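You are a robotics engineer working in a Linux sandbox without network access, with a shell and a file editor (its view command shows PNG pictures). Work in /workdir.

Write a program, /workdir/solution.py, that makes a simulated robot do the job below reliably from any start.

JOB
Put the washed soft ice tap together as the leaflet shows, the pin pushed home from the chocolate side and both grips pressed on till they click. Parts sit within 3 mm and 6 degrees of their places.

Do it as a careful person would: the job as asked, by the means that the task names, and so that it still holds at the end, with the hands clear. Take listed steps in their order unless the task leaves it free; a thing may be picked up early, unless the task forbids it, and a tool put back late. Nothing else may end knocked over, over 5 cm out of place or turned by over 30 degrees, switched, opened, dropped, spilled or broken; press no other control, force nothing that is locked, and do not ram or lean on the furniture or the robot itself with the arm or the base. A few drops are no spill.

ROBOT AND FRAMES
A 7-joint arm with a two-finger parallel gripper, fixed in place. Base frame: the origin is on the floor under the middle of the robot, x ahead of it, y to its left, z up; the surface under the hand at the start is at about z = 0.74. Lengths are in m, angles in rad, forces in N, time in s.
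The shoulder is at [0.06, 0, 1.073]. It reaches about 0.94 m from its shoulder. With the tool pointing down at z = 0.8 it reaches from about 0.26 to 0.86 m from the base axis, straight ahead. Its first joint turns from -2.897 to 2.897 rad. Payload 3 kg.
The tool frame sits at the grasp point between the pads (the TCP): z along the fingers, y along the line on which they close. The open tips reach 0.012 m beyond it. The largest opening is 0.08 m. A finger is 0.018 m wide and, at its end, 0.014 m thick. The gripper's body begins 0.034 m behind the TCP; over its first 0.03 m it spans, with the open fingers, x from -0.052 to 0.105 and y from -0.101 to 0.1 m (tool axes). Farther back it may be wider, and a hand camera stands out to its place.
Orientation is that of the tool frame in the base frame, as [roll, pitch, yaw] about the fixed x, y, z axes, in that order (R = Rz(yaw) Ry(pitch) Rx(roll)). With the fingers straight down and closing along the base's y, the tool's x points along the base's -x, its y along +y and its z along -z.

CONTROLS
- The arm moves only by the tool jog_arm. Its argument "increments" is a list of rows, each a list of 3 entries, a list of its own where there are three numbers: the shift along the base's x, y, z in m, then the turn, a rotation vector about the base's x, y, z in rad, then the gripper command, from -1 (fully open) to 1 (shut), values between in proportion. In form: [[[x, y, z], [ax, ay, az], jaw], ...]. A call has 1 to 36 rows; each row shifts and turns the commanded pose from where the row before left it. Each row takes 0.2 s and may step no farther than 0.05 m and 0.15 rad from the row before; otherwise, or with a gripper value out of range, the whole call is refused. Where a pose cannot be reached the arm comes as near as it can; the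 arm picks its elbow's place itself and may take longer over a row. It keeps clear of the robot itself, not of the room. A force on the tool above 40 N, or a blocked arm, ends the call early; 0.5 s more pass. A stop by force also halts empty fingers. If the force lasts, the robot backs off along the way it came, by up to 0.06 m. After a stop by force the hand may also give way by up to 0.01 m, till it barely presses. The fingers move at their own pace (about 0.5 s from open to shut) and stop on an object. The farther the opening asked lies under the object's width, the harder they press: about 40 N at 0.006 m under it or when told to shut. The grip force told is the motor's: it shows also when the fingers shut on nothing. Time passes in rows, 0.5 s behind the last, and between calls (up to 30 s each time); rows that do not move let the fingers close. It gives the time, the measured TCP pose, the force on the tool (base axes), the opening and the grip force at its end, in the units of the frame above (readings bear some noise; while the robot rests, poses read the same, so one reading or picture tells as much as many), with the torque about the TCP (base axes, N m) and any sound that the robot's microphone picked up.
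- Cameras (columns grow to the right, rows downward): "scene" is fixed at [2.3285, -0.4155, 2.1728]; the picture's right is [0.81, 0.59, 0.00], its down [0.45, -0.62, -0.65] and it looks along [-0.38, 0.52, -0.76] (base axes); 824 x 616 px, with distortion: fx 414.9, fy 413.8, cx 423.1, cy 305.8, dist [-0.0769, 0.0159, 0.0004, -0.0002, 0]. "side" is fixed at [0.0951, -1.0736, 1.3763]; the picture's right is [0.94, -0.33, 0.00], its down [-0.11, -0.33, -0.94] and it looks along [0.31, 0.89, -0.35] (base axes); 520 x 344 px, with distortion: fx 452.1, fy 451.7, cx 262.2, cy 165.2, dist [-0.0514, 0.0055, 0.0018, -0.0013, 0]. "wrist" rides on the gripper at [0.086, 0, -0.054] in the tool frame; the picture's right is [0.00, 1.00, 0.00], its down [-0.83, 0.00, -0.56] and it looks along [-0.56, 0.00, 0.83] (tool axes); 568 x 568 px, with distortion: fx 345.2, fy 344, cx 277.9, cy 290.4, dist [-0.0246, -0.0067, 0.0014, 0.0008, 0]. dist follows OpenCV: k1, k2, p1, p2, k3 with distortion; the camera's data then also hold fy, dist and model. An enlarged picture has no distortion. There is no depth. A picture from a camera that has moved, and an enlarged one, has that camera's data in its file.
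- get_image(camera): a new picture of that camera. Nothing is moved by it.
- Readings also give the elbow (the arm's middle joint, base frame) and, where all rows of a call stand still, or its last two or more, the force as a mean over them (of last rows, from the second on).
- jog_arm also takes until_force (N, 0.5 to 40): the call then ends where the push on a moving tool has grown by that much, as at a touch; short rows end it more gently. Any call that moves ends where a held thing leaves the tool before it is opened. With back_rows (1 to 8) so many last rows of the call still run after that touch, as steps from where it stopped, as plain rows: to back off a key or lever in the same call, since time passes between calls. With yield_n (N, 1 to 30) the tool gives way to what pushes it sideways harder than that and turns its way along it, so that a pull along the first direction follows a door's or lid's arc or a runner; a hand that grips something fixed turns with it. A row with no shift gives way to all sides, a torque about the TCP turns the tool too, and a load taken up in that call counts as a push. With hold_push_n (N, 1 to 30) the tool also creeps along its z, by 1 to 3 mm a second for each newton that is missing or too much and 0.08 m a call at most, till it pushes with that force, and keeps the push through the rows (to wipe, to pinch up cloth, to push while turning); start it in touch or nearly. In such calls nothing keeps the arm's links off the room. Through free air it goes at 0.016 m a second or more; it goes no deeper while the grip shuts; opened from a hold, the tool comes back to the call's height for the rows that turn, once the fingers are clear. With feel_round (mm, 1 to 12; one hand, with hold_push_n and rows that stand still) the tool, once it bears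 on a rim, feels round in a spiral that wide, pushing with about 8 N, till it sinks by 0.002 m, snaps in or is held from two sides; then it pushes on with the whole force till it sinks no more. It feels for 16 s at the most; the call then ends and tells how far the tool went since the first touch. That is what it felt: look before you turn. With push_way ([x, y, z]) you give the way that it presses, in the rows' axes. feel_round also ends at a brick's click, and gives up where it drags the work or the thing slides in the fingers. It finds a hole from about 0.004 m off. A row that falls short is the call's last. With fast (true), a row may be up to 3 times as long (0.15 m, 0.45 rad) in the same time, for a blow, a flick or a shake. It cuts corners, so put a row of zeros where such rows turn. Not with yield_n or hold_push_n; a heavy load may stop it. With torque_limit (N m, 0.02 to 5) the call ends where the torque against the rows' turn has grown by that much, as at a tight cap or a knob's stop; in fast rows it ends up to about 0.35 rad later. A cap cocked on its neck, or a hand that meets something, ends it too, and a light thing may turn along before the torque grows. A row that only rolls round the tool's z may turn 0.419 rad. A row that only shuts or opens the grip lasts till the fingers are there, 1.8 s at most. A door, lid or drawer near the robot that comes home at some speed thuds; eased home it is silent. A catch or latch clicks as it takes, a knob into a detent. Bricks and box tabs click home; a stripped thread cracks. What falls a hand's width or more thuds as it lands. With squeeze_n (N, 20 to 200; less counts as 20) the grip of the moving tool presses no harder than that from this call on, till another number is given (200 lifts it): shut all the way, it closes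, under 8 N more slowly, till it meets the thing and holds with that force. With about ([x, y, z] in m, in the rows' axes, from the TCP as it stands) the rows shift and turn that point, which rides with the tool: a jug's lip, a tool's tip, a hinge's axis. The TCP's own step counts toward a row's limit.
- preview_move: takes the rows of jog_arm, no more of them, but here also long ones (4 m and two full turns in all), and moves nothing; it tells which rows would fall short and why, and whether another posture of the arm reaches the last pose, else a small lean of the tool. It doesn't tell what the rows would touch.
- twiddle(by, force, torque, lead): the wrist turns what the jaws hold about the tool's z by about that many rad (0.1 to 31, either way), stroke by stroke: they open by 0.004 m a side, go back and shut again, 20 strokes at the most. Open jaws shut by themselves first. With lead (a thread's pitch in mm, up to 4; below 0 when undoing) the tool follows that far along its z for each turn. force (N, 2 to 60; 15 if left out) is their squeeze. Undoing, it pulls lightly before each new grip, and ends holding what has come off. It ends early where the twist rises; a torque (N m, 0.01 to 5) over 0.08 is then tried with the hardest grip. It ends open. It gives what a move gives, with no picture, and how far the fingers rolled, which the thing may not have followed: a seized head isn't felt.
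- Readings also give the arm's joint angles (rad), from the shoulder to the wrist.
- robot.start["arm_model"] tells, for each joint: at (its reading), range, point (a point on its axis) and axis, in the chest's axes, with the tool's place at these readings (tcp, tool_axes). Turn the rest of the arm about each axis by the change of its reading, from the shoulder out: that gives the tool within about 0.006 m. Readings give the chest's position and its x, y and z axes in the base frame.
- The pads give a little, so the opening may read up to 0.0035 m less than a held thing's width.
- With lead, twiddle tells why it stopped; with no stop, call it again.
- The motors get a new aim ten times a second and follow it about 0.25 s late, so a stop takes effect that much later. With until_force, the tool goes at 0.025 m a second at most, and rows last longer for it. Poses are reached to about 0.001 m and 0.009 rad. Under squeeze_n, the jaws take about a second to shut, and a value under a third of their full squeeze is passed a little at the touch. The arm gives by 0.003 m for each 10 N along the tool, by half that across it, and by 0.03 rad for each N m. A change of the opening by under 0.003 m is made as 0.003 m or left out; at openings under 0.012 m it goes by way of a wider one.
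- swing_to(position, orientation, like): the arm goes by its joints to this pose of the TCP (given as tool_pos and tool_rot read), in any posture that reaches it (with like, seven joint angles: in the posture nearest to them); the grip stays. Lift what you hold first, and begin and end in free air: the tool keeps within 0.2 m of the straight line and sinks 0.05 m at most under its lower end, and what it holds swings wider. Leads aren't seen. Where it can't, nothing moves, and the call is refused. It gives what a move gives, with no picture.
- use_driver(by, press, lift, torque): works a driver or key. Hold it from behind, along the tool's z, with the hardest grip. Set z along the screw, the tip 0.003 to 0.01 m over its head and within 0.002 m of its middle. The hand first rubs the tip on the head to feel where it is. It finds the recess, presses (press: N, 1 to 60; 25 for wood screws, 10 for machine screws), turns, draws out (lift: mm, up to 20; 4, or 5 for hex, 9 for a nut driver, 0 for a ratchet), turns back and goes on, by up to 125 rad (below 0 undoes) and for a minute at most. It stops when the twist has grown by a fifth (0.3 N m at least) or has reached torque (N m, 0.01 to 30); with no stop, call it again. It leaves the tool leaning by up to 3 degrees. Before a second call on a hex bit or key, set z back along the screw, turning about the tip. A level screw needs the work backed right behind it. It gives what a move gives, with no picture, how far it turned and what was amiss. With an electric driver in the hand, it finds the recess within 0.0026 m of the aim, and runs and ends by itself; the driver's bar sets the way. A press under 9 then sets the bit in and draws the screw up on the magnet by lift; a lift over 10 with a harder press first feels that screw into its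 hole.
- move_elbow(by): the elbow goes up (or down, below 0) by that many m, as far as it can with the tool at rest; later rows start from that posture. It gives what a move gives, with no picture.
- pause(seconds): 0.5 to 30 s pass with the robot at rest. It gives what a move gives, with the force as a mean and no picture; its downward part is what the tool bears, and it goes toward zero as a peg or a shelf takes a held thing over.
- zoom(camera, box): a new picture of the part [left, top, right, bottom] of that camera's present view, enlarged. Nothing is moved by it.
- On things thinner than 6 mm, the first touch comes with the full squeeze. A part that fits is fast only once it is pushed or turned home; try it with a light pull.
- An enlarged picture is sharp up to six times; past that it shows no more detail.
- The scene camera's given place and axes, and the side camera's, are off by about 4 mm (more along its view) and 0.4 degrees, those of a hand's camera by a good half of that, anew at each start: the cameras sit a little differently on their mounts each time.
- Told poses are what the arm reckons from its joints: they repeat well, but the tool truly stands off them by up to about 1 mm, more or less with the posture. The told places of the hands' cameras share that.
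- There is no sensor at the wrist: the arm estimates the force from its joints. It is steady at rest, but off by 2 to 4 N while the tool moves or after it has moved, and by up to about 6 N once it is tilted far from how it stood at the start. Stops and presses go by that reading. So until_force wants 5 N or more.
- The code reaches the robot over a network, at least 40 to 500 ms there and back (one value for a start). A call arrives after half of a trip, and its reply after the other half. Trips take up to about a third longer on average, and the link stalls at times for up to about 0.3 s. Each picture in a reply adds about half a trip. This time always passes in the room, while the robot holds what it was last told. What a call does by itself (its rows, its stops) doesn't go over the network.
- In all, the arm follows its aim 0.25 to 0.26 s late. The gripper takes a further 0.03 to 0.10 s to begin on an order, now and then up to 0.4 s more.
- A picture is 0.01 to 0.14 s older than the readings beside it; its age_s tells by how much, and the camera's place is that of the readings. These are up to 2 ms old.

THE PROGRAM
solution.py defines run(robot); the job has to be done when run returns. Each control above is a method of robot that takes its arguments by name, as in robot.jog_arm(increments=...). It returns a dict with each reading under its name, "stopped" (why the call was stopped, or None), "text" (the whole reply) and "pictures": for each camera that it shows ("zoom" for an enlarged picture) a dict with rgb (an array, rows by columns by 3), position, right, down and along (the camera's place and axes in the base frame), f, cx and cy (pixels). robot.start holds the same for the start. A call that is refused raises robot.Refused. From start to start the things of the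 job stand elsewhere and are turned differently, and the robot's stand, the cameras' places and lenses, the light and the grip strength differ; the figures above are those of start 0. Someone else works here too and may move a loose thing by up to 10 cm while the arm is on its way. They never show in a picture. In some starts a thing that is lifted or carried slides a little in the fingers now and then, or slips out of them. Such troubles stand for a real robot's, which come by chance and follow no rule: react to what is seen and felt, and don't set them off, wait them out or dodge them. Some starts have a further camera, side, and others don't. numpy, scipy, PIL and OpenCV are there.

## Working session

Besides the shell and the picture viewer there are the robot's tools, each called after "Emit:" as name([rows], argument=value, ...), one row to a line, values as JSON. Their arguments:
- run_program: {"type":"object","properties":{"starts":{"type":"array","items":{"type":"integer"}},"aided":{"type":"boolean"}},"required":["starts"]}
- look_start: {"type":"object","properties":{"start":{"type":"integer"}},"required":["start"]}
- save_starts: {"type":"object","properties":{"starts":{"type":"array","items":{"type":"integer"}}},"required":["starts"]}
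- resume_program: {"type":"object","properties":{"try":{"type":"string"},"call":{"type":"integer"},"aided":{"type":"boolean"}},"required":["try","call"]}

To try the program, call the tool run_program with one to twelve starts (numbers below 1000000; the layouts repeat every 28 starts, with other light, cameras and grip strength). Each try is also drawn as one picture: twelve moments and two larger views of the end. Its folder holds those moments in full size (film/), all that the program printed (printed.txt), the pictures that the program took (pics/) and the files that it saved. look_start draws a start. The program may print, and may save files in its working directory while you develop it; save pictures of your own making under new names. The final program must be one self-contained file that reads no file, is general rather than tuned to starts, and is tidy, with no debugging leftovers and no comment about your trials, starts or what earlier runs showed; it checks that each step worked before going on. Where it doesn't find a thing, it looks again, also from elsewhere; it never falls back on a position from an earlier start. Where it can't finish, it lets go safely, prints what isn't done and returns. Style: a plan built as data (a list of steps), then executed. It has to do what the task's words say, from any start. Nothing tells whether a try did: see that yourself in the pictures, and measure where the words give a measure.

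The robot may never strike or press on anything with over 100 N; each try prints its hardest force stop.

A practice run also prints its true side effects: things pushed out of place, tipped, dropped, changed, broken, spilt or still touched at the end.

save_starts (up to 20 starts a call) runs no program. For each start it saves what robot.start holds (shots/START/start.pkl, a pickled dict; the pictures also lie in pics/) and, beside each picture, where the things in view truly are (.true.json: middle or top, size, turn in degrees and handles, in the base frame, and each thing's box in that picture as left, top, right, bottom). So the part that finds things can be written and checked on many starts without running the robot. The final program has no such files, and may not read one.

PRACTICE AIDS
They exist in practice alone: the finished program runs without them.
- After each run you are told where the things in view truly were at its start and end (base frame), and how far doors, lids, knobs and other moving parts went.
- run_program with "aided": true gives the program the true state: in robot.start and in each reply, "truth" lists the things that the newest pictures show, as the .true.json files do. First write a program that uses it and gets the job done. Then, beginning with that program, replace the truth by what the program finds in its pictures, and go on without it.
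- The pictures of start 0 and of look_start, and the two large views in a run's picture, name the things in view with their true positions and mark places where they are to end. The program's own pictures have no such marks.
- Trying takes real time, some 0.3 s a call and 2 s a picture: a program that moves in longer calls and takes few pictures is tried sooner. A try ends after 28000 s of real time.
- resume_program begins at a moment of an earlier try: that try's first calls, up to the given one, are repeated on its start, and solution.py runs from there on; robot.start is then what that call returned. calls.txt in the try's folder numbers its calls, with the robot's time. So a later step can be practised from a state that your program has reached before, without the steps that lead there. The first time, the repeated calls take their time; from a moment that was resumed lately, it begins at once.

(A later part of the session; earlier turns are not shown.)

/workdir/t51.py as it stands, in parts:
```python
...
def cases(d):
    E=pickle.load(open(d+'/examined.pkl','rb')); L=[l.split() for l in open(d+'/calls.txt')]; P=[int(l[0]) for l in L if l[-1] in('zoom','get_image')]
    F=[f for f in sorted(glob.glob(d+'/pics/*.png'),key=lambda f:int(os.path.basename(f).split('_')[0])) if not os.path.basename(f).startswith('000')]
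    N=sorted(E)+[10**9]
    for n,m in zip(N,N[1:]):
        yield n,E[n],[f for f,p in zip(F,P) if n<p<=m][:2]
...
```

Emit:
run_program(starts=[5,7,10,11,14,15,18,21], aided=true)

```text
start 5: the program ran to its end; ended at 1290 s after 763 calls; force stops 0; side effects: none; picture: runs/029_start5/film.png
truly, at the start (base frame, m): soft ice tap block middle [0.438, 0.616, 0.8], turned -151.0 degrees; draw valve middle [0.295, 0.561, 0.752], turned 45.0 degrees; vanilla lever middle [0.57, 0.43, 0.789], turned -3.0 degrees; draw valve middle [0.173, 0.722, 0.789], turned 27.0 degrees; chocolate lever middle [0.515, 0.397, 0.789], turned -172.0 degrees; pivot pin middle [0.51, 0.329, 0.762], turned -49.0 degrees; lever grip middle [0.178, 0.656, 0.764], turned -157.0 degrees; lever grip middle [0.235, 0.677, 0.764], turned -116.0 degrees; valve board middle [0.233, 0.679, 0.751], turned -45.0 degrees
truly, at the end (base frame, m): soft ice tap block middle [0.438, 0.616, 0.8], turned -151.0 degrees; draw valve middle [0.434, 0.612, 0.856], turned 158.0 degrees; vanilla lever middle [0.57, 0.43, 0.789], turned -3.0 degrees; draw valve middle [0.468, 0.619, 0.827], turned 93.0 degrees; chocolate lever middle [0.515, 0.397, 0.789], turned -172.0 degrees; pivot pin middle [0.51, 0.329, 0.762], turned -49.0 degrees; lever grip middle [0.178, 0.656, 0.764], turned -157.0 degrees; lever grip middle [0.235, 0.677, 0.764], turned -116.0 degrees; lever board middle [0.54, 0.363, 0.752], turned -49.0 degrees
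drop a valve into the chocolate bore: injected drop
drop a valve into the chocolate bore: the valve is nowhere to be seen
drop a valve into the chocolate bore: the valve is nowhere to be seen
drop a valve into the chocolate bore: the valve is nowhere to be seen
drop a valve into the chocolate bore: the valve is nowhere to be seen
drop a valve into the chocolate bore: the valve is nowhere to be seen
drop a valve into the chocolate bore: the valve is nowhere to be seen
Not done: drop a valve into the chocolate bore; slide the vanilla lever onto its valve; slide the chocolate lever onto its valve; push the pin home from the chocolate side; press a grip onto the vanilla lever; press a grip onto the chocolate lever
calls 763 cpu 270 real 1350

start 7: the program ran to its end; ended at 848 s after 366 calls; force stops 0; side effects: none; picture: runs/029_start7/film.png
truly, at the start (base frame, m): soft ice tap block middle [0.452, 0.639, 0.8], turned -149.0 degrees; draw valve middle [0.233, 0.57, 0.752], turned 128.0 degrees; vanilla lever middle [0.62, 0.423, 0.789], turned 114.0 degrees; draw valve middle [0.352, 0.72, 0.789], turned 11.0 degrees; chocolate lever middle [0.505, 0.477, 0.779], turned -54.0 degrees; pivot pin middle [0.552, 0.368, 0.762], turned -45.0 degrees; lever grip middle [0.278, 0.836, 0.752], turned 169.0 degrees; lever grip middle [0.222, 0.749, 0.764], turned -16.0 degrees; valve board middle [0.274, 0.714, 0.751], turned -47.0 degrees
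truly, at the end (base frame, m): soft ice tap block middle [0.452, 0.639, 0.8], turned -149.0 degrees; draw valve middle [0.434, 0.615, 0.827], turned -47.0 degrees; vanilla lever middle [0.423, 0.811, 0.748], turned 102.0 degrees; draw valve middle [0.482, 0.643, 0.827], turned 62.0 degrees; chocolate lever middle [0.505, 0.477, 0.779], turned -54.0 degrees; pivot pin middle [0.552, 0.368, 0.762], turned -45.0 degrees; lever grip middle [0.278, 0.836, 0.752], turned 169.0 degrees; lever grip middle [0.222, 0.749, 0.764], turned -16.0 degrees; valve board middle [0.274, 0.714, 0.751], turned -47.0 degrees
slide the vanilla lever onto its valve: injected drop
slide the vanilla lever onto its valve: the vanilla lever can't be taken where it lies
slide the vanilla lever onto its valve: the vanilla lever can't be taken where it lies
slide the vanilla lever onto its valve: the vanilla lever can't be taken where it lies
slide the vanilla lever onto its valve: the vanilla lever can't be taken where it lies
slide the vanilla lever onto its valve: the vanilla lever can't be taken where it lies
slide the vanilla lever onto its valve: the vanilla lever can't be taken where it lies
Not done: slide the vanilla lever onto its valve; slide the chocolate lever onto its valve; push the pin home from the chocolate side; press a grip onto the vanilla lever; press a grip onto the chocolate lever
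calls 366 cpu 164 real 828

start 10: the program ran to its end; ended at 712 s after 357 calls; force stops 0; side effects: none; picture: runs/029_start10/film.png
truly, at the start (base frame, m): soft ice tap block middle [0.697, 0.093, 0.8], turned 116.0 degrees; draw valve middle [0.591, 0.329, 0.789], turned 18.0 degrees; vanilla lever middle [0.636, -0.069, 0.789], turned 68.0 degrees; draw valve middle [0.628, 0.257, 0.789], turned -103.0 degrees; chocolate lever middle [0.608, -0.125, 0.789], turned -116.0 degrees; pivot pin middle [0.536, -0.122, 0.762], turned -95.0 degrees; lever grip middle [0.658, 0.307, 0.764], turned -146.0 degrees; lever grip middle [0.514, 0.284, 0.764], turned 56.0 degrees; valve board middle [0.583, 0.321, 0.751], turned -82.0 degrees; lever board middle [0.581, -0.121, 0.752], turned -95.0 degrees
truly, at the end (base frame, m): soft ice tap block middle [0.697, 0.093, 0.8], turned 116.0 degrees; draw valve middle [0.699, 0.062, 0.827], turned 15.0 degrees; vanilla lever middle [0.714, 0.071, 0.877], turned 116.0 degrees; draw valve middle [0.674, 0.112, 0.827], turned 115.0 degrees; chocolate lever middle [0.689, 0.12, 0.877], turned 117.0 degrees; pivot pin middle [0.713, 0.109, 0.849], turned 116.0 degrees; lever grip middle [0.704, 0.127, 0.92], turned 141.0 degrees; lever grip middle [0.729, 0.078, 0.92], turned 164.0 degrees; soft ice tap leaflet middle [0.938, 0.086, 0.873], turned -89.0 degrees; lever board middle [0.581, -0.12, 0.752], turned -95.0 degrees; valve board middle [0.583, 0.321, 0.751], turned -82.0 degrees
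drop a valve into the chocolate bore: injected drop
slide the vanilla lever onto its valve: injected drop
push the pin home from the chocolate side: injected drop
calls 357 cpu 110 real 740

start 11: the program ran to its end; ended at 1119 s after 541 calls; force stops 0; side effects: none; picture: runs/029_start11/film.png
truly, at the start (base frame, m): soft ice tap block middle [0.387, 0.611, 0.8], turned 127.0 degrees; draw valve middle [0.217, 0.744, 0.789], turned -145.0 degrees; vanilla lever middle [0.498, 0.442, 0.789], turned -135.0 degrees; draw valve middle [0.039, 0.682, 0.752], turned 137.0 degrees; chocolate lever middle [0.507, 0.485, 0.789], turned 40.0 degrees; pivot pin middle [0.462, 0.37, 0.762], turned -45.0 degrees; lever grip middle [0.122, 0.742, 0.764], turned -94.0 degrees; lever grip middle [0.308, 0.732, 0.752], turned 149.0 degrees; valve board middle [0.198, 0.714, 0.751], turned -45.0 degrees; lever board middle [0.49, 0.406, 0.752], turned -45.0 degrees
truly, at the end (base frame, m): soft ice tap block middle [0.387, 0.611, 0.8], turned 127.0 degrees; draw valve middle [0.394, 0.582, 0.827], turned -132.0 degrees; vanilla lever middle [0.408, 0.592, 0.877], turned 127.0 degrees; draw valve middle [0.361, 0.626, 0.827], turned -2.0 degrees; chocolate lever middle [0.375, 0.637, 0.877], turned 127.0 degrees; pivot pin middle [0.4, 0.631, 0.848], turned 127.0 degrees; lever grip middle [0.421, 0.602, 0.92], turned 17.0 degrees; lever grip middle [0.388, 0.647, 0.92], turned 172.0 degrees; soft ice tap leaflet middle [0.568, 0.796, 0.873], turned -44.0 degrees; lever board middle [0.49, 0.406, 0.752], turned -45.0 degrees; valve board middle [0.198, 0.714, 0.751], turned -45.0 degrees
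drop a valve into the vanilla bore: injected drop
slide the chocolate lever onto its valve: injected drop
slide the chocolate lever onto its valve: a move ended early: the held thing left the tool; the commanded pose is now the measured one
push the pin home from the chocolate side: injected drop
push the pin home from the chocolate side: a move ended early: the held thing left the tool; the commanded pose is now the measured one
calls 541 cpu 227 real 1209

start 14: the program ran to its end; ended at 1019 s after 519 calls; force stops 0; side effects: none; picture: runs/029_start14/film.png
truly, at the start (base frame, m): soft ice tap block middle [0.699, 0.303, 0.8], turned -50.0 degrees; draw valve middle [0.603, 0.562, 0.789], turned -173.0 degrees; vanilla lever middle [0.655, 0.126, 0.789], turned -31.0 degrees; draw valve middle [0.654, 0.505, 0.789], turned -160.0 degrees; chocolate lever middle [0.641, 0.021, 0.789], turned 115.0 degrees; pivot pin middle [0.55, 0.06, 0.762], turned -94.0 degrees; lever grip middle [0.52, 0.414, 0.752], turned -80.0 degrees; lever grip middle [0.553, 0.535, 0.764], turned -111.0 degrees; valve board middle [0.601, 0.515, 0.751], turned -87.0 degrees
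truly, at the end (base frame, m): soft ice tap block middle [0.699, 0.303, 0.8], turned -50.0 degrees; draw valve middle [0.69, 0.333, 0.827], turned -173.0 degrees; vanilla lever middle [0.676, 0.321, 0.877], turned -50.0 degrees; draw valve middle [0.726, 0.289, 0.827], turned -159.0 degrees; chocolate lever middle [0.713, 0.278, 0.877], turned -51.0 degrees; pivot pin middle [0.687, 0.284, 0.848], turned -50.0 degrees; lever grip middle [0.7, 0.268, 0.92], turned 177.0 degrees; lever grip middle [0.664, 0.311, 0.92], turned 123.0 degrees; soft ice tap leaflet middle [0.933, 0.317, 0.873], turned -93.0 degrees; valve board middle [0.601, 0.515, 0.751], turned -87.0 degrees; lever board middle [0.595, 0.062, 0.752], turned -94.0 degrees
drop a valve into the vanilla bore: injected drop
slide the vanilla lever onto its valve: injected drop
slide the vanilla lever onto its valve: lifting the vanilla lever was stopped in row 7: the held thing left the tool; the commanded pose is now the measured one
push the pin home from the chocolate side: injected drop
press a grip onto the vanilla lever: a move ended early: the held thing left the tool; the commanded pose is now the measured one
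press a grip onto the chocolate lever: the grip is no longer where it was
calls 519 cpu 160 real 1010

start 15: the program ran to its end; ended at 2040 s after 934 calls; force stops 1, the hardest at 40 N; side effects: none; picture: runs/029_start15/film.png
truly, at the start (base frame, m): soft ice tap block middle [0.526, 0.644, 0.8], turned 119.0 degrees; draw valve middle [0.308, 0.839, 0.789], turned -81.0 degrees; vanilla lever middle [0.57, 0.457, 0.789], turned -93.0 degrees; draw valve middle [0.327, 0.716, 0.789], turned -53.0 degrees; chocolate lever middle [0.642, 0.436, 0.789], turned 97.0 degrees; pivot pin middle [0.592, 0.379, 0.762], turned -37.0 degrees; lever grip middle [0.389, 0.685, 0.752], turned -133.0 degrees; lever grip middle [0.13, 0.777, 0.752], turned 66.0 degrees
truly, at the end (base frame, m): soft ice tap block middle [0.513, 0.587, 0.8], turned 136.0 degrees; draw valve middle [0.484, 0.598, 0.827], turned -102.0 degrees; vanilla lever middle [0.537, 0.572, 0.877], turned 136.0 degrees; draw valve middle [0.525, 0.559, 0.827], turned -32.0 degrees; chocolate lever middle [0.496, 0.611, 0.877], turned 137.0 degrees; pivot pin middle [0.522, 0.609, 0.848], turned 136.0 degrees; lever grip middle [0.507, 0.622, 0.92], turned -114.0 degrees; lever grip middle [0.548, 0.584, 0.92], turned 146.0 degrees; lever board middle [0.615, 0.418, 0.752], turned -37.0 degrees; soft ice tap leaflet middle [0.655, 0.85, 0.873], turned -49.0 degrees; valve board middle [0.304, 0.75, 0.751], turned -45.0 degrees
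bring the block within reach: no place to look from
drop a valve into the vanilla bore: injected drop
slide the vanilla lever onto its valve: injected drop
slide the vanilla lever onto its valve: operands could not be broadcast together with shapes (0,) (3,) 
slide the vanilla lever onto its valve: operands could not be broadcast together with shapes (0,) (3,) 
slide the vanilla lever onto its valve: operands could not be broadcast together with shapes (0,) (3,) 
push the pin home from the chocolate side: injected drop
push the pin home from the chocolate side: the pin is nowhere to be seen
push the pin home from the chocolate side: operands could not be broadcast together with shapes (0,) (3,) 
push the pin home from the chocolate side: operands could not be broadcast together with shapes (0,) (3,) 
calls 932 cpu 460 real 2071

start 18: the program ran to its end; ended at 738 s after 364 calls; force stops 0; side effects: none; picture: runs/029_start18/film.png
truly, at the start (base frame, m): soft ice tap block middle [0.409, 0.722, 0.8], turned 116.0 degrees; draw valve middle [0.097, 0.847, 0.752], turned -135.0 degrees; vanilla lever middle [0.509, 0.546, 0.789], turned 84.0 degrees; draw valve middle [0.082, 0.728, 0.752], turned -45.0 degrees; chocolate lever middle [0.412, 0.545, 0.779], turned 49.0 degrees; pivot pin middle [0.479, 0.436, 0.762], turned -52.0 degrees; lever grip middle [0.183, 0.719, 0.764], turned -70.0 degrees; lever grip middle [0.201, 0.772, 0.764], turned 94.0 degrees; lever board middle [0.511, 0.468, 0.752], turned -52.0 degrees
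truly, at the end (base frame, m): soft ice tap block middle [0.408, 0.687, 0.8], turned 137.0 degrees; draw valve middle [0.302, 0.571, 0.752], turned -50.0 degrees; vanilla lever middle [0.509, 0.546, 0.789], turned 84.0 degrees; draw valve middle [0.435, 0.674, 0.86], turned 114.0 degrees; chocolate lever middle [0.412, 0.545, 0.779], turned 49.0 degrees; pivot pin middle [0.479, 0.436, 0.762], turned -52.0 degrees; lever grip middle [0.183, 0.719, 0.764], turned -70.0 degrees; lever grip middle [0.201, 0.772, 0.764], turned 94.0 degrees; lever board middle [0.511, 0.468, 0.752], turned -52.0 degrees; soft ice tap leaflet middle [0.55, 0.887, 0.873], turned -49.0 degrees; valve board middle [0.198, 0.785, 0.751], turned -45.0 degrees
drop a valve into the vanilla bore: the valve is no longer where it was
drop a valve into the vanilla bore: a move ended early: stopped in row 32: the held thing left the tool; the commanded pose is now the measured one
drop a valve into the vanilla bore: injected drop
drop a valve into the vanilla bore: the valve won't go in as it is held
drop a valve into the vanilla bore: the valve can't be put anywhere as it is held
drop a valve into the vanilla bore: operands could not be broadcast together with shapes (0,) (3,) 
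drop a valve into the vanilla bore: operands could not be broadcast together with shapes (0,) (3,) 
drop a valve into the vanilla bore: operands could not be broadcast together with shapes (0,) (3,) 
Not done: drop a valve into the vanilla bore; drop a valve into the chocolate bore; slide the vanilla lever onto its valve; slide the chocolate lever onto its valve; push the pin home from the chocolate side; press a grip onto the vanilla lever; press a grip onto the chocolate lever
calls 363 cpu 198 real 855

start 21: the program ran to its end; ended at 1555 s after 770 calls; force stops 0; side effects: none; picture: runs/029_start21/film.png
truly, at the start (base frame, m): soft ice tap block middle [0.623, 0.087, 0.8], turned -16.0 degrees; draw valve middle [0.602, 0.345, 0.789], turned 37.0 degrees; vanilla lever middle [0.604, -0.113, 0.789], turned 4.0 degrees; draw valve middle [0.554, 0.244, 0.789], turned -151.0 degrees; chocolate lever middle [0.667, -0.164, 0.789], turned -130.0 degrees; pivot pin middle [0.544, -0.143, 0.762], turned -82.0 degrees; lever grip middle [0.585, 0.294, 0.764], turned 87.0 degrees; lever grip middle [0.69, 0.311, 0.752], turned 92.0 degrees; lever board middle [0.587, -0.131, 0.752], turned -82.0 degrees
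truly, at the end (base frame, m): soft ice tap block middle [0.556, 0.091, 0.8], turned -18.0 degrees; draw valve middle [0.533, 0.111, 0.827], turned 88.0 degrees; vanilla lever middle [0.527, 0.093, 0.877], turned -18.0 degrees; draw valve middle [0.587, 0.093, 0.827], turned 139.0 degrees; chocolate lever middle [0.581, 0.077, 0.877], turned -18.0 degrees; pivot pin middle [0.557, 0.067, 0.848], turned -17.0 degrees; lever grip middle [0.522, 0.078, 0.92], turned 57.0 degrees; lever grip middle [0.576, 0.062, 0.92], turned 157.0 degrees; lever board middle [0.587, -0.131, 0.752], turned -82.0 degrees; valve board middle [0.595, 0.316, 0.751], turned -90.0 degrees; soft ice tap leaflet middle [0.904, 0.107, 0.873], turned -82.0 degrees
drop a valve into the vanilla bore: the tap block is no longer where it was
drop a valve into the vanilla bore: injected drop
drop a valve into the vanilla bore: the valve isn't in its seat
drop a valve into the chocolate bore: lifting the valve was stopped in row 7: the held thing left the tool; the commanded pose is now the measured one
slide the vanilla lever onto its valve: injected drop
slide the vanilla lever onto its valve: a move ended early: the held thing left the tool; the commanded pose is now the measured one
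slide the vanilla lever onto its valve: lifting the vanilla lever was stopped in row 10: the held thing left the tool; the commanded pose is now the measured one
slide the chocolate lever onto its valve: injected drop
calls 770 cpu 285 real 1669
```

```bash
cd /workdir && f=runs/029_start15/log.txt; grep -n "TROUBLE\|INJECT\|^SLIDE\|^MAKE\|^PUT_B\|stops so far.*passed\|passed its\|REFUSED\|^SURVEY\|^RECOVER\|^DRAW" $f | cut -c1-150 | head -70 | awk '{printf "%s | ", $0} END {print ""}' | sed 's/ cpu[0-9]*//g' | fold -w 220; grep -B8 -A2 "passed its" $f | head -14 | cut -c1-170
```

```text
1:SURVEY | 10:   REFUSED swing_to it found no way there; nothing moved | 16:TROUBLE in measure_block: no place to look from | 17:RECOVER | 18:SURVEY | 124:DRAW_NEAR | 139:SLIDE_BLOCK | 172:INJECT valve [-28.  12. 192.] |
 175:TROUBLE in put: injected drop | 176:RECOVER | 178:SURVEY | 305:INJECT vanilla lever [-28. -74. 139.] | 308:TROUBLE in put: injected drop | 309:RECOVER | 311:SURVEY | 364:MAKE_WAY | 365:SLIDE_BLOCK | 378:SURVEY | 380
:RECOVER | 382:SURVEY | 434:MAKE_WAY | 435:SLIDE_BLOCK | 448:SURVEY | 450:RECOVER | 452:SURVEY | 533:PUT_BLOCK_BACK | 534:SLIDE_BLOCK | 547:SURVEY | 549:RECOVER | 551:SURVEY | 704:INJECT pin [130. -22. 109.] | 707:TROUBL
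E in put: injected drop | 708:RECOVER | 710:SURVEY | 777:TROUBLE in is_home: the pin isn't in its seat | 869:TROUBLE in pick: the pin is nowhere to be seen | 870:RECOVER | 872:SURVEY | 939:TROUBLE in is_home: the pin isn
't in its seat | 1022:MAKE_WAY | 1023:SLIDE_BLOCK | 1036:SURVEY | 1038:RECOVER | 1040:SURVEY | 1124:PUT_BLOCK_BACK | 1125:SLIDE_BLOCK | 1132:   805 1752s jog_a 21  p[479.6 552.  818.4] F[ 0.7 -1.7  2.4] w72.2 g23 stopped
 in row 12: the force on the tool passed its limit at 40 N (the re | 1136:SURVEY | 1138:RECOVER | 1140:SURVEY | 1190:   REFUSED swing_to it found no way there; nothing moved | 
PUT_BLOCK_BACK cpu428
SLIDE_BLOCK cpu428
   799 1737s jog_a 1  p[346.3 463.5 899.4] F[ 1.2 -0.6  2.3] w77.2 g0  
   800 1741s swing 0  p[468.6 518.4 881.1] F[0.7 0.6 2. ] w77.2 g0  
  fit check_block q0.85 at[514.4 576.5 799.7] tilt0 d[-0.3 -0.1 -0.2][ 0.1 -0.  -0.1] true[-1.4 -0.5  0.3]
   802 1744s jog_a 9 {'until_force': 10} p[475.8 528.2 848.3] F[ 0.1 -0.7  1.7] w77.2 g0  
   803 1748s jog_a 20 {'until_force': 8} p[482.1 536.4 819.3] F[ 0.5 -0.2  1.3] w77.2 g0  
   804 1750s jog_a 1  p[482.2 536.1 819.2] F[0.3 0.5 1.3] w71.9 g23  
   805 1752s jog_a 21  p[479.6 552.  818.4] F[ 0.7 -1.7  2.4] w72.2 g23 stopped in row 12: the force on the tool passed its limit at 40 N (the readings are from after the
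   806 1754s jog_a 1  p[479.6 552.1 818.4] F[ 0.1 -0.4  2.1] w77.2 g0  {'stops so far': '1, the hardest at 40 N'}
   807 1756s jog_a 9  p[469.2 541.3 860.3] F[0.3 0.6 0.9] w77.2 g0  {'stops so far': '1, the hardest at 40 N'}
```

```bash
cd /workdir && f=runs/029_start18/log.txt; sed -n '/INJECT/,$p' $f | grep -v "fit recog\|fit check_b\|miss ->" | awk '/^EXAMINE/{e=$0; next} /examine ->/{ if (e ~ /valve/) print e, $0; next} /^   [0-9]/{l=$0; next} /TROUBLE|SURVEY/{print l} {print}' | cut -c1-150 | head -60
```

```text
INJECT valve [-29.  19. 181.]
   197 408s jog_a 4  p[412.9 649.6 958.8] F[-2.3 -1.3  2. ] w34.4 g0  
TROUBLE in put: injected drop
RECOVER cpu88
   198 412s swing 0  p[ 334.1  504.9 1122. ] F[ 0.7  0.2 -1.7] w34.4 g0  
SURVEY cpu88
MEASURE_BLOCK cpu92
EXAMINE valve [ 97. 848. 751.] cpu96   examine -> valve
FIND_PARTS cpu103
EXAMINE valve [405. 755. 751.] cpu105   examine -> None
EXAMINE valve [377. 739. 761.] cpu106   examine -> None
EXAMINE valve [597. 691. 757.] cpu106   examine -> None
IS_HOME drop a valve into the vanilla bore cpu107
  fit is_home q0.23 at[421.  658.8 871.4] tilt1 d[-0.1  0.2 45.5][ 0.5 -0.1  0. ] true[ 13.   14.2 -11.4]
  fit is_home q0.18 at[420.6 658.6 871.2] tilt0 d[-0.1 -0.  45.3][ 0.2 -0.2  0. ] true[ 13.4  14.4 -11.2]
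  fit is_home q0.20 at[420.4 659.  854.4] tilt0 d[-0.3  0.3 28.5][-0.4 -0.1 -0. ] true[13.6 14.   5.6]
   261 527s swing 0  p[428.6 676.5 969.1] F[-0.3 -0.4  0.1] w14.6 g0  
TROUBLE in is_home: the valve isn't in its seat
IS_HOME drop a valve into the chocolate bore cpu110
  fit is_home q0.18 at[379.8 696.8 829.1] tilt0 d[ 0.2 -0.   3.3][-0.   0.1  0. ] true[ 54.2 -23.8  30.9]
  fit is_home q0.27 at[379.8 697.2 837.5] tilt0 d[ 0.2  0.  11.7][-0.1 -0.4  0. ] true[ 54.2 -24.2  22.5]
  fit is_home q0.29 at[379.9 697.  837.7] tilt0 d[-0.3  0.1 11.7][0.2 0.  0. ] true[ 54.1 -24.   22.3]
   267 539s swing 0  p[341.7 681.4 961.9] F[ 0.   0.4 -0.5] w14.6 g0  
TROUBLE in is_home: the valve isn't in its seat
SEARCH_FARTHER cpu114
EXAMINE valve [430. 668. 837.] cpu114   examine -> None
EXAMINE valve [389. 706. 837.] cpu118   examine -> None
LOOK_ABOUT cpu119
FIND_PARTS cpu120
EXAMINE valve [593. 699. 751.] cpu121   examine -> None
EXAMINE valve [461. 743. 761.] cpu122   examine -> None
EXAMINE valve [397. 751. 761.] cpu122   examine -> None
EXAMINE valve [409. 687. 837.] cpu125   examine -> None
LOOK_ABOUT cpu129
FIND_PARTS cpu130
   313 613s swing 0  p[ 505.1  650.2 1006.9] F[-1.7 -0.6  0.1] w14.6 g0  
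TROUBLE in examine: no place to look from
   313 613s swing 0  p[ 505.1  650.2 1006.9] F[-1.7 -0.6  0.1] w14.6 g0  
TROUBLE in examine: no place to look from
EXAMINE valve [601. 691. 788.] cpu132   examine -> None
PICK drop a valve into the vanilla bore cpu132
GRASP grasp z[-0.87  0.    0.5 ] p[ 6.  0. 10.] c1.1 reach z[-0.36  0.34 -0.87] c0.6 o40 cpu133
  fit grasp q0.90 at[ 96.7 847.5 751. ] tilt90 d[-0.2  0.1  0.3][-0.1  0.1  0.1] true[ 0.3 -0.5  1. ]
  fit check_hold q0.84 at[ 96.7 847.8 796.4] tilt90 d[ 0.1 -0.   0.3][ 0.  -0.   0.2] true[0.3 0.2 0.6]
  fit check_hold q0.84 at[ 96.7 847.8 796.4] tilt90 d[ 0.1 -0.   0.3][-0.  -0.   0.2] true[0.3 0.2 0.6]
PUT drop a valve into the vanilla bore cpu133
  fit check_hold q0.87 at[221.9 504.7 781.6] tilt90 d[-0.4  0.1 -0.5][0.  0.  0.1] true[0.1 0.3 0.4]
  fit check_hold q0.87 at[221.9 504.7 781.6] tilt90 d[-0.4  0.1 -0.6][0.  0.1 0.1] true[0.1 0.3 0.4]
SET_DOWN 0.032 cpu134
EXAMINE valve [222. 505. 751.] cpu134   examine -> valve
PICK drop a valve into the vanilla bore cpu135
GRASP grasp z[ 0.71  0.   -0.71] p[-5.  0. 77.] c0.3 reach z[ 0.67 -0.21 -0.71] c0.7 o40 cpu135
  fit grasp q0.95 at[222.7 503.6 751.4] tilt90 d[0.8 0.3 0.3][ 0.2 -0.   0. ] true[-0.7  0.4  0.6]
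  fit check_hold q0.88 at[222.4 502.9 795.7] tilt90 d[-0.3 -0.1 -0. ][ 0.   0.1 -0.5] true[-0.4  0.1  0.3]
  fit check_hold q0.88 at[222.4 502.9 795.7] tilt90 d[-0.3 -0.1 -0. ][ 0.   0.1 -0.5] true[-0.4  0.1  0.3]
PUT drop a valve into the vanilla bore cpu135
  fit check_hold q0.87 at[420.8 658.8 906. ] tilt0 d[ 0.2  0.1 -0.2][ 0.  -0.1 -0. ] true[-0.8 -0.8  1. ]
  fit check_hold q0.88 at[420.8 658.8 906. ] tilt0 d[ 0.2  0.1 -0.2][ 0.  -0.1 -0. ] true[-0.8 -0.8  1. ]
INSERT drop a valve into the vanilla bore 0.0 0.032 cpu136
PRESS drop a valve into the vanilla bore 0.0 cpu136
```

```bash
cd /workdir && f=runs/029_start18/log.txt; tail -32 $f | grep -v "fit recog\|fit check_b\|miss ->" | cut -c1-150 | head -26; python3 - <<'EOF'
from t51 import *
ims=[]
for d in ('runs/029_start5','runs/029_start18'):
    C=[(n,e,f) for n,e,f in cases(d) if e['place'][2]>e['table']+0.09]; print([n for n,_,_ in C])
    ims.append(np.hstack([cv2.resize(cv2.imread(f[0]),(400,400)) for n,e,f in C[:3]]))
cv2.imwrite('v/a.png',np.vstack(ims))
EOF
```

```text
   350 684s jog_a 1  p[417.3 655.1 920.7] F[-4.7 -2.3  5.7] w22.7 g40  
PRESS drop a valve into the vanilla bore 0.0 cpu136
   351 688s jog_a 36 {'until_force': 10} p[419.  655.4 913.1] F[-3.2 -1.1  3.6] w22.5 g40 stopped in row 14: the force on the tool changed by as much 
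  press -> 48.5
   352 689s jog_a 3  p[417.9 654.8 919.2] F[-2.2 -0.5  2.1] w22.5 g40  
  fit check_hold q0.27 at[422.4 659.4 880.9] tilt1 d[0.4 0.3 0.2][ 0.5 -0.6  0. ] true[ -8.4 -10.4   3.1]
  fit check_hold q0.89 at[414.2 649.8 883.1] tilt21 d[-7.9 -9.2  2.4][-15.9  14.1  -0. ] true[-0.2 -0.8  0.9]
   354 693s jog_a 4 {'until_force': 10} p[413.2 655.7 918.2] F[-3.1 -3.5  4.6] w22.5 g40  
   355 694s jog_a 1  p[415.1 654.9 917.5] F[-4.2 -2.7  6.4] w22.5 g40  
PRESS drop a valve into the vanilla bore 0.0 cpu137
   356 697s jog_a 36 {'until_force': 10} p[415.6 654.8 912.2] F[-1.8  0.1  4. ] w22.5 g40 stopped in row 12: the force on the tool changed by as much 
  press -> 50.1
   357 698s jog_a 2  p[416.1 654.4 916.1] F[-0.3 -0.7  2.4] w22.5 g40  
  fit check_hold q0.19 at[421.2 659.3 879.9] tilt0 d[-0.2 -0.3 -0.2][-0.4  0.3 -0. ] true[-8.2 -8.3  2.1]
  fit check_hold q0.85 at[413.8 651.8 882.2] tilt19 d[-7.5 -7.8  2. ][-14.3  13.2   0.1] true[-0.8 -0.8 -0.2]
   359 701s jog_a 4 {'until_force': 10} p[415.6 653.6 917.4] F[-1.  -4.3  3.7] w22.5 g40  {'out of reach, approached as far as the arm can': 'row 3 (r
   360 703s jog_a 8  p[415.6 658.  936.1] F[-0.9 -1.8  4. ] w22.5 g40  
PUT drop a valve into the vanilla bore cpu138
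TROUBLE in put: the valve can't be put anywhere as it is held
RECOVER cpu141
SURVEY cpu147
RECOVER cpu157
SURVEY cpu162
RECOVER cpu172
SURVEY cpu177
RECOVER cpu187
[161, 165, 189, 273, 277, 300, 380, 384, 409, 491, 495, 519, 601, 605, 628, 708, 712, 736]
[268, 272, 298]
```

View /workdir/v/a.png

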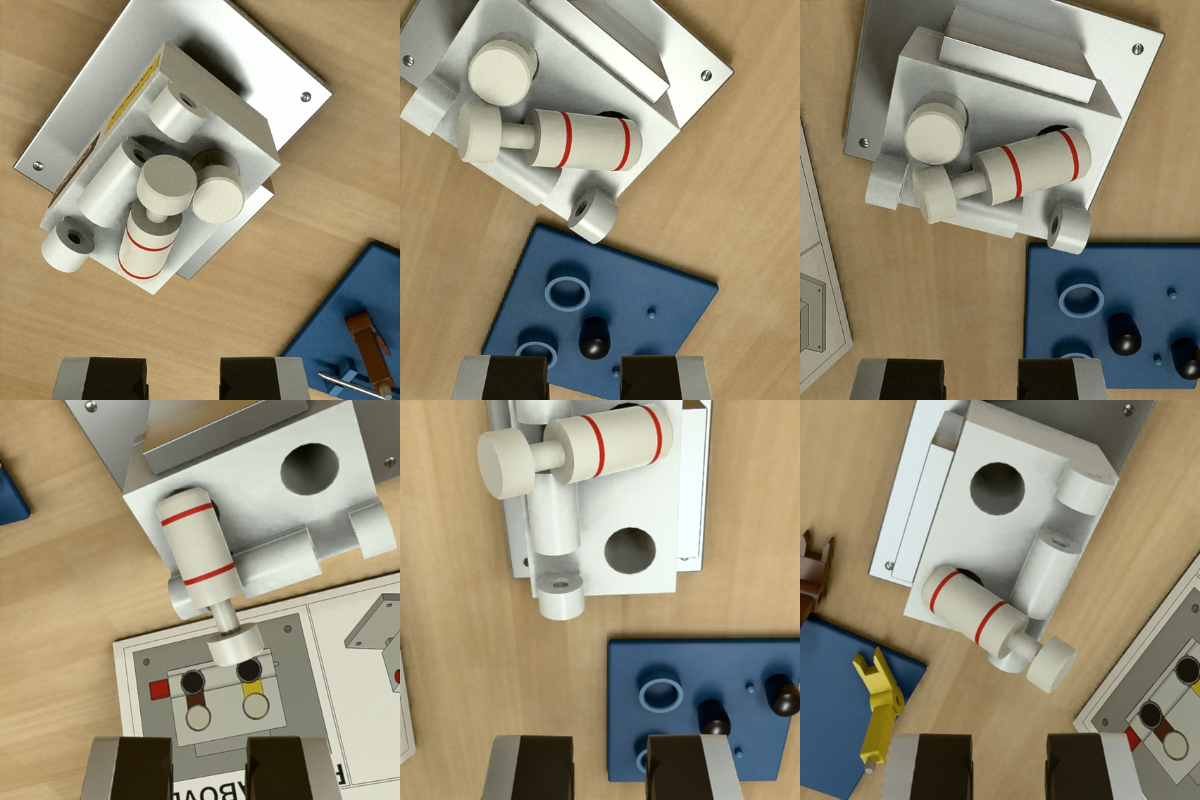

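```bash
cd /workdir; ls; wc -l src/*.py; cat build.sh
```

```text
__pycache__
base.py
base2.py
build.sh
corr0.pkl
dev.py
dimfit.py
drops.pkl
ed.py
lp.py
mont.py
pics
res.pkl
runs
shots
solution.py
src
start0
summ.py
summ.txt
t1.py
t10.py
t11.py
t12.py
t13.py
t14.py
t15.py
t16.py
t17.py
t18.py
t19.py
t2.py
t20.py
t21.py
t22.py
t23.py
t24.py
t25.py
t26.py
t27.py
t28.py
t29.py
t3.py
t30.py
t31.py
t32.py
t33.py
t34.py
t35.py
t36.py
t4.py
t40.py
t41.py
t42.py
t43.py
t44.py
t45.py
t5.py
t50.py
t51.py
t52.py
t53.py
t54.py
t55.py
t56.py
t57.py
t58.py
t59.py
t6.py
t60.py
t61.py
t7.py
t8.py
t9.py
tail_data.py
tail_dev.py
tail_drop.py
tail_phys.py
tail_spy.py
tail_t.py
v
viz.py
   184 src/a_geom.py
   159 src/b_model.py
   139 src/c_parts.py
   244 src/d_fit.py
    76 src/d_search.py
   178 src/d_spot.py
   122 src/e_arm.py
   119 src/f_room.py
   374 src/g_scene.py
   171 src/h_grasp.py
    67 src/i_plan.py
   499 src/j_work.py
  2332 total
#!/bin/bash
# build.sh [dev tail files]
cd /workdir; cat src/[a-z]_*.py "$@" > solution.py; python3 -m py_compile solution.py && wc -l solution.py
```

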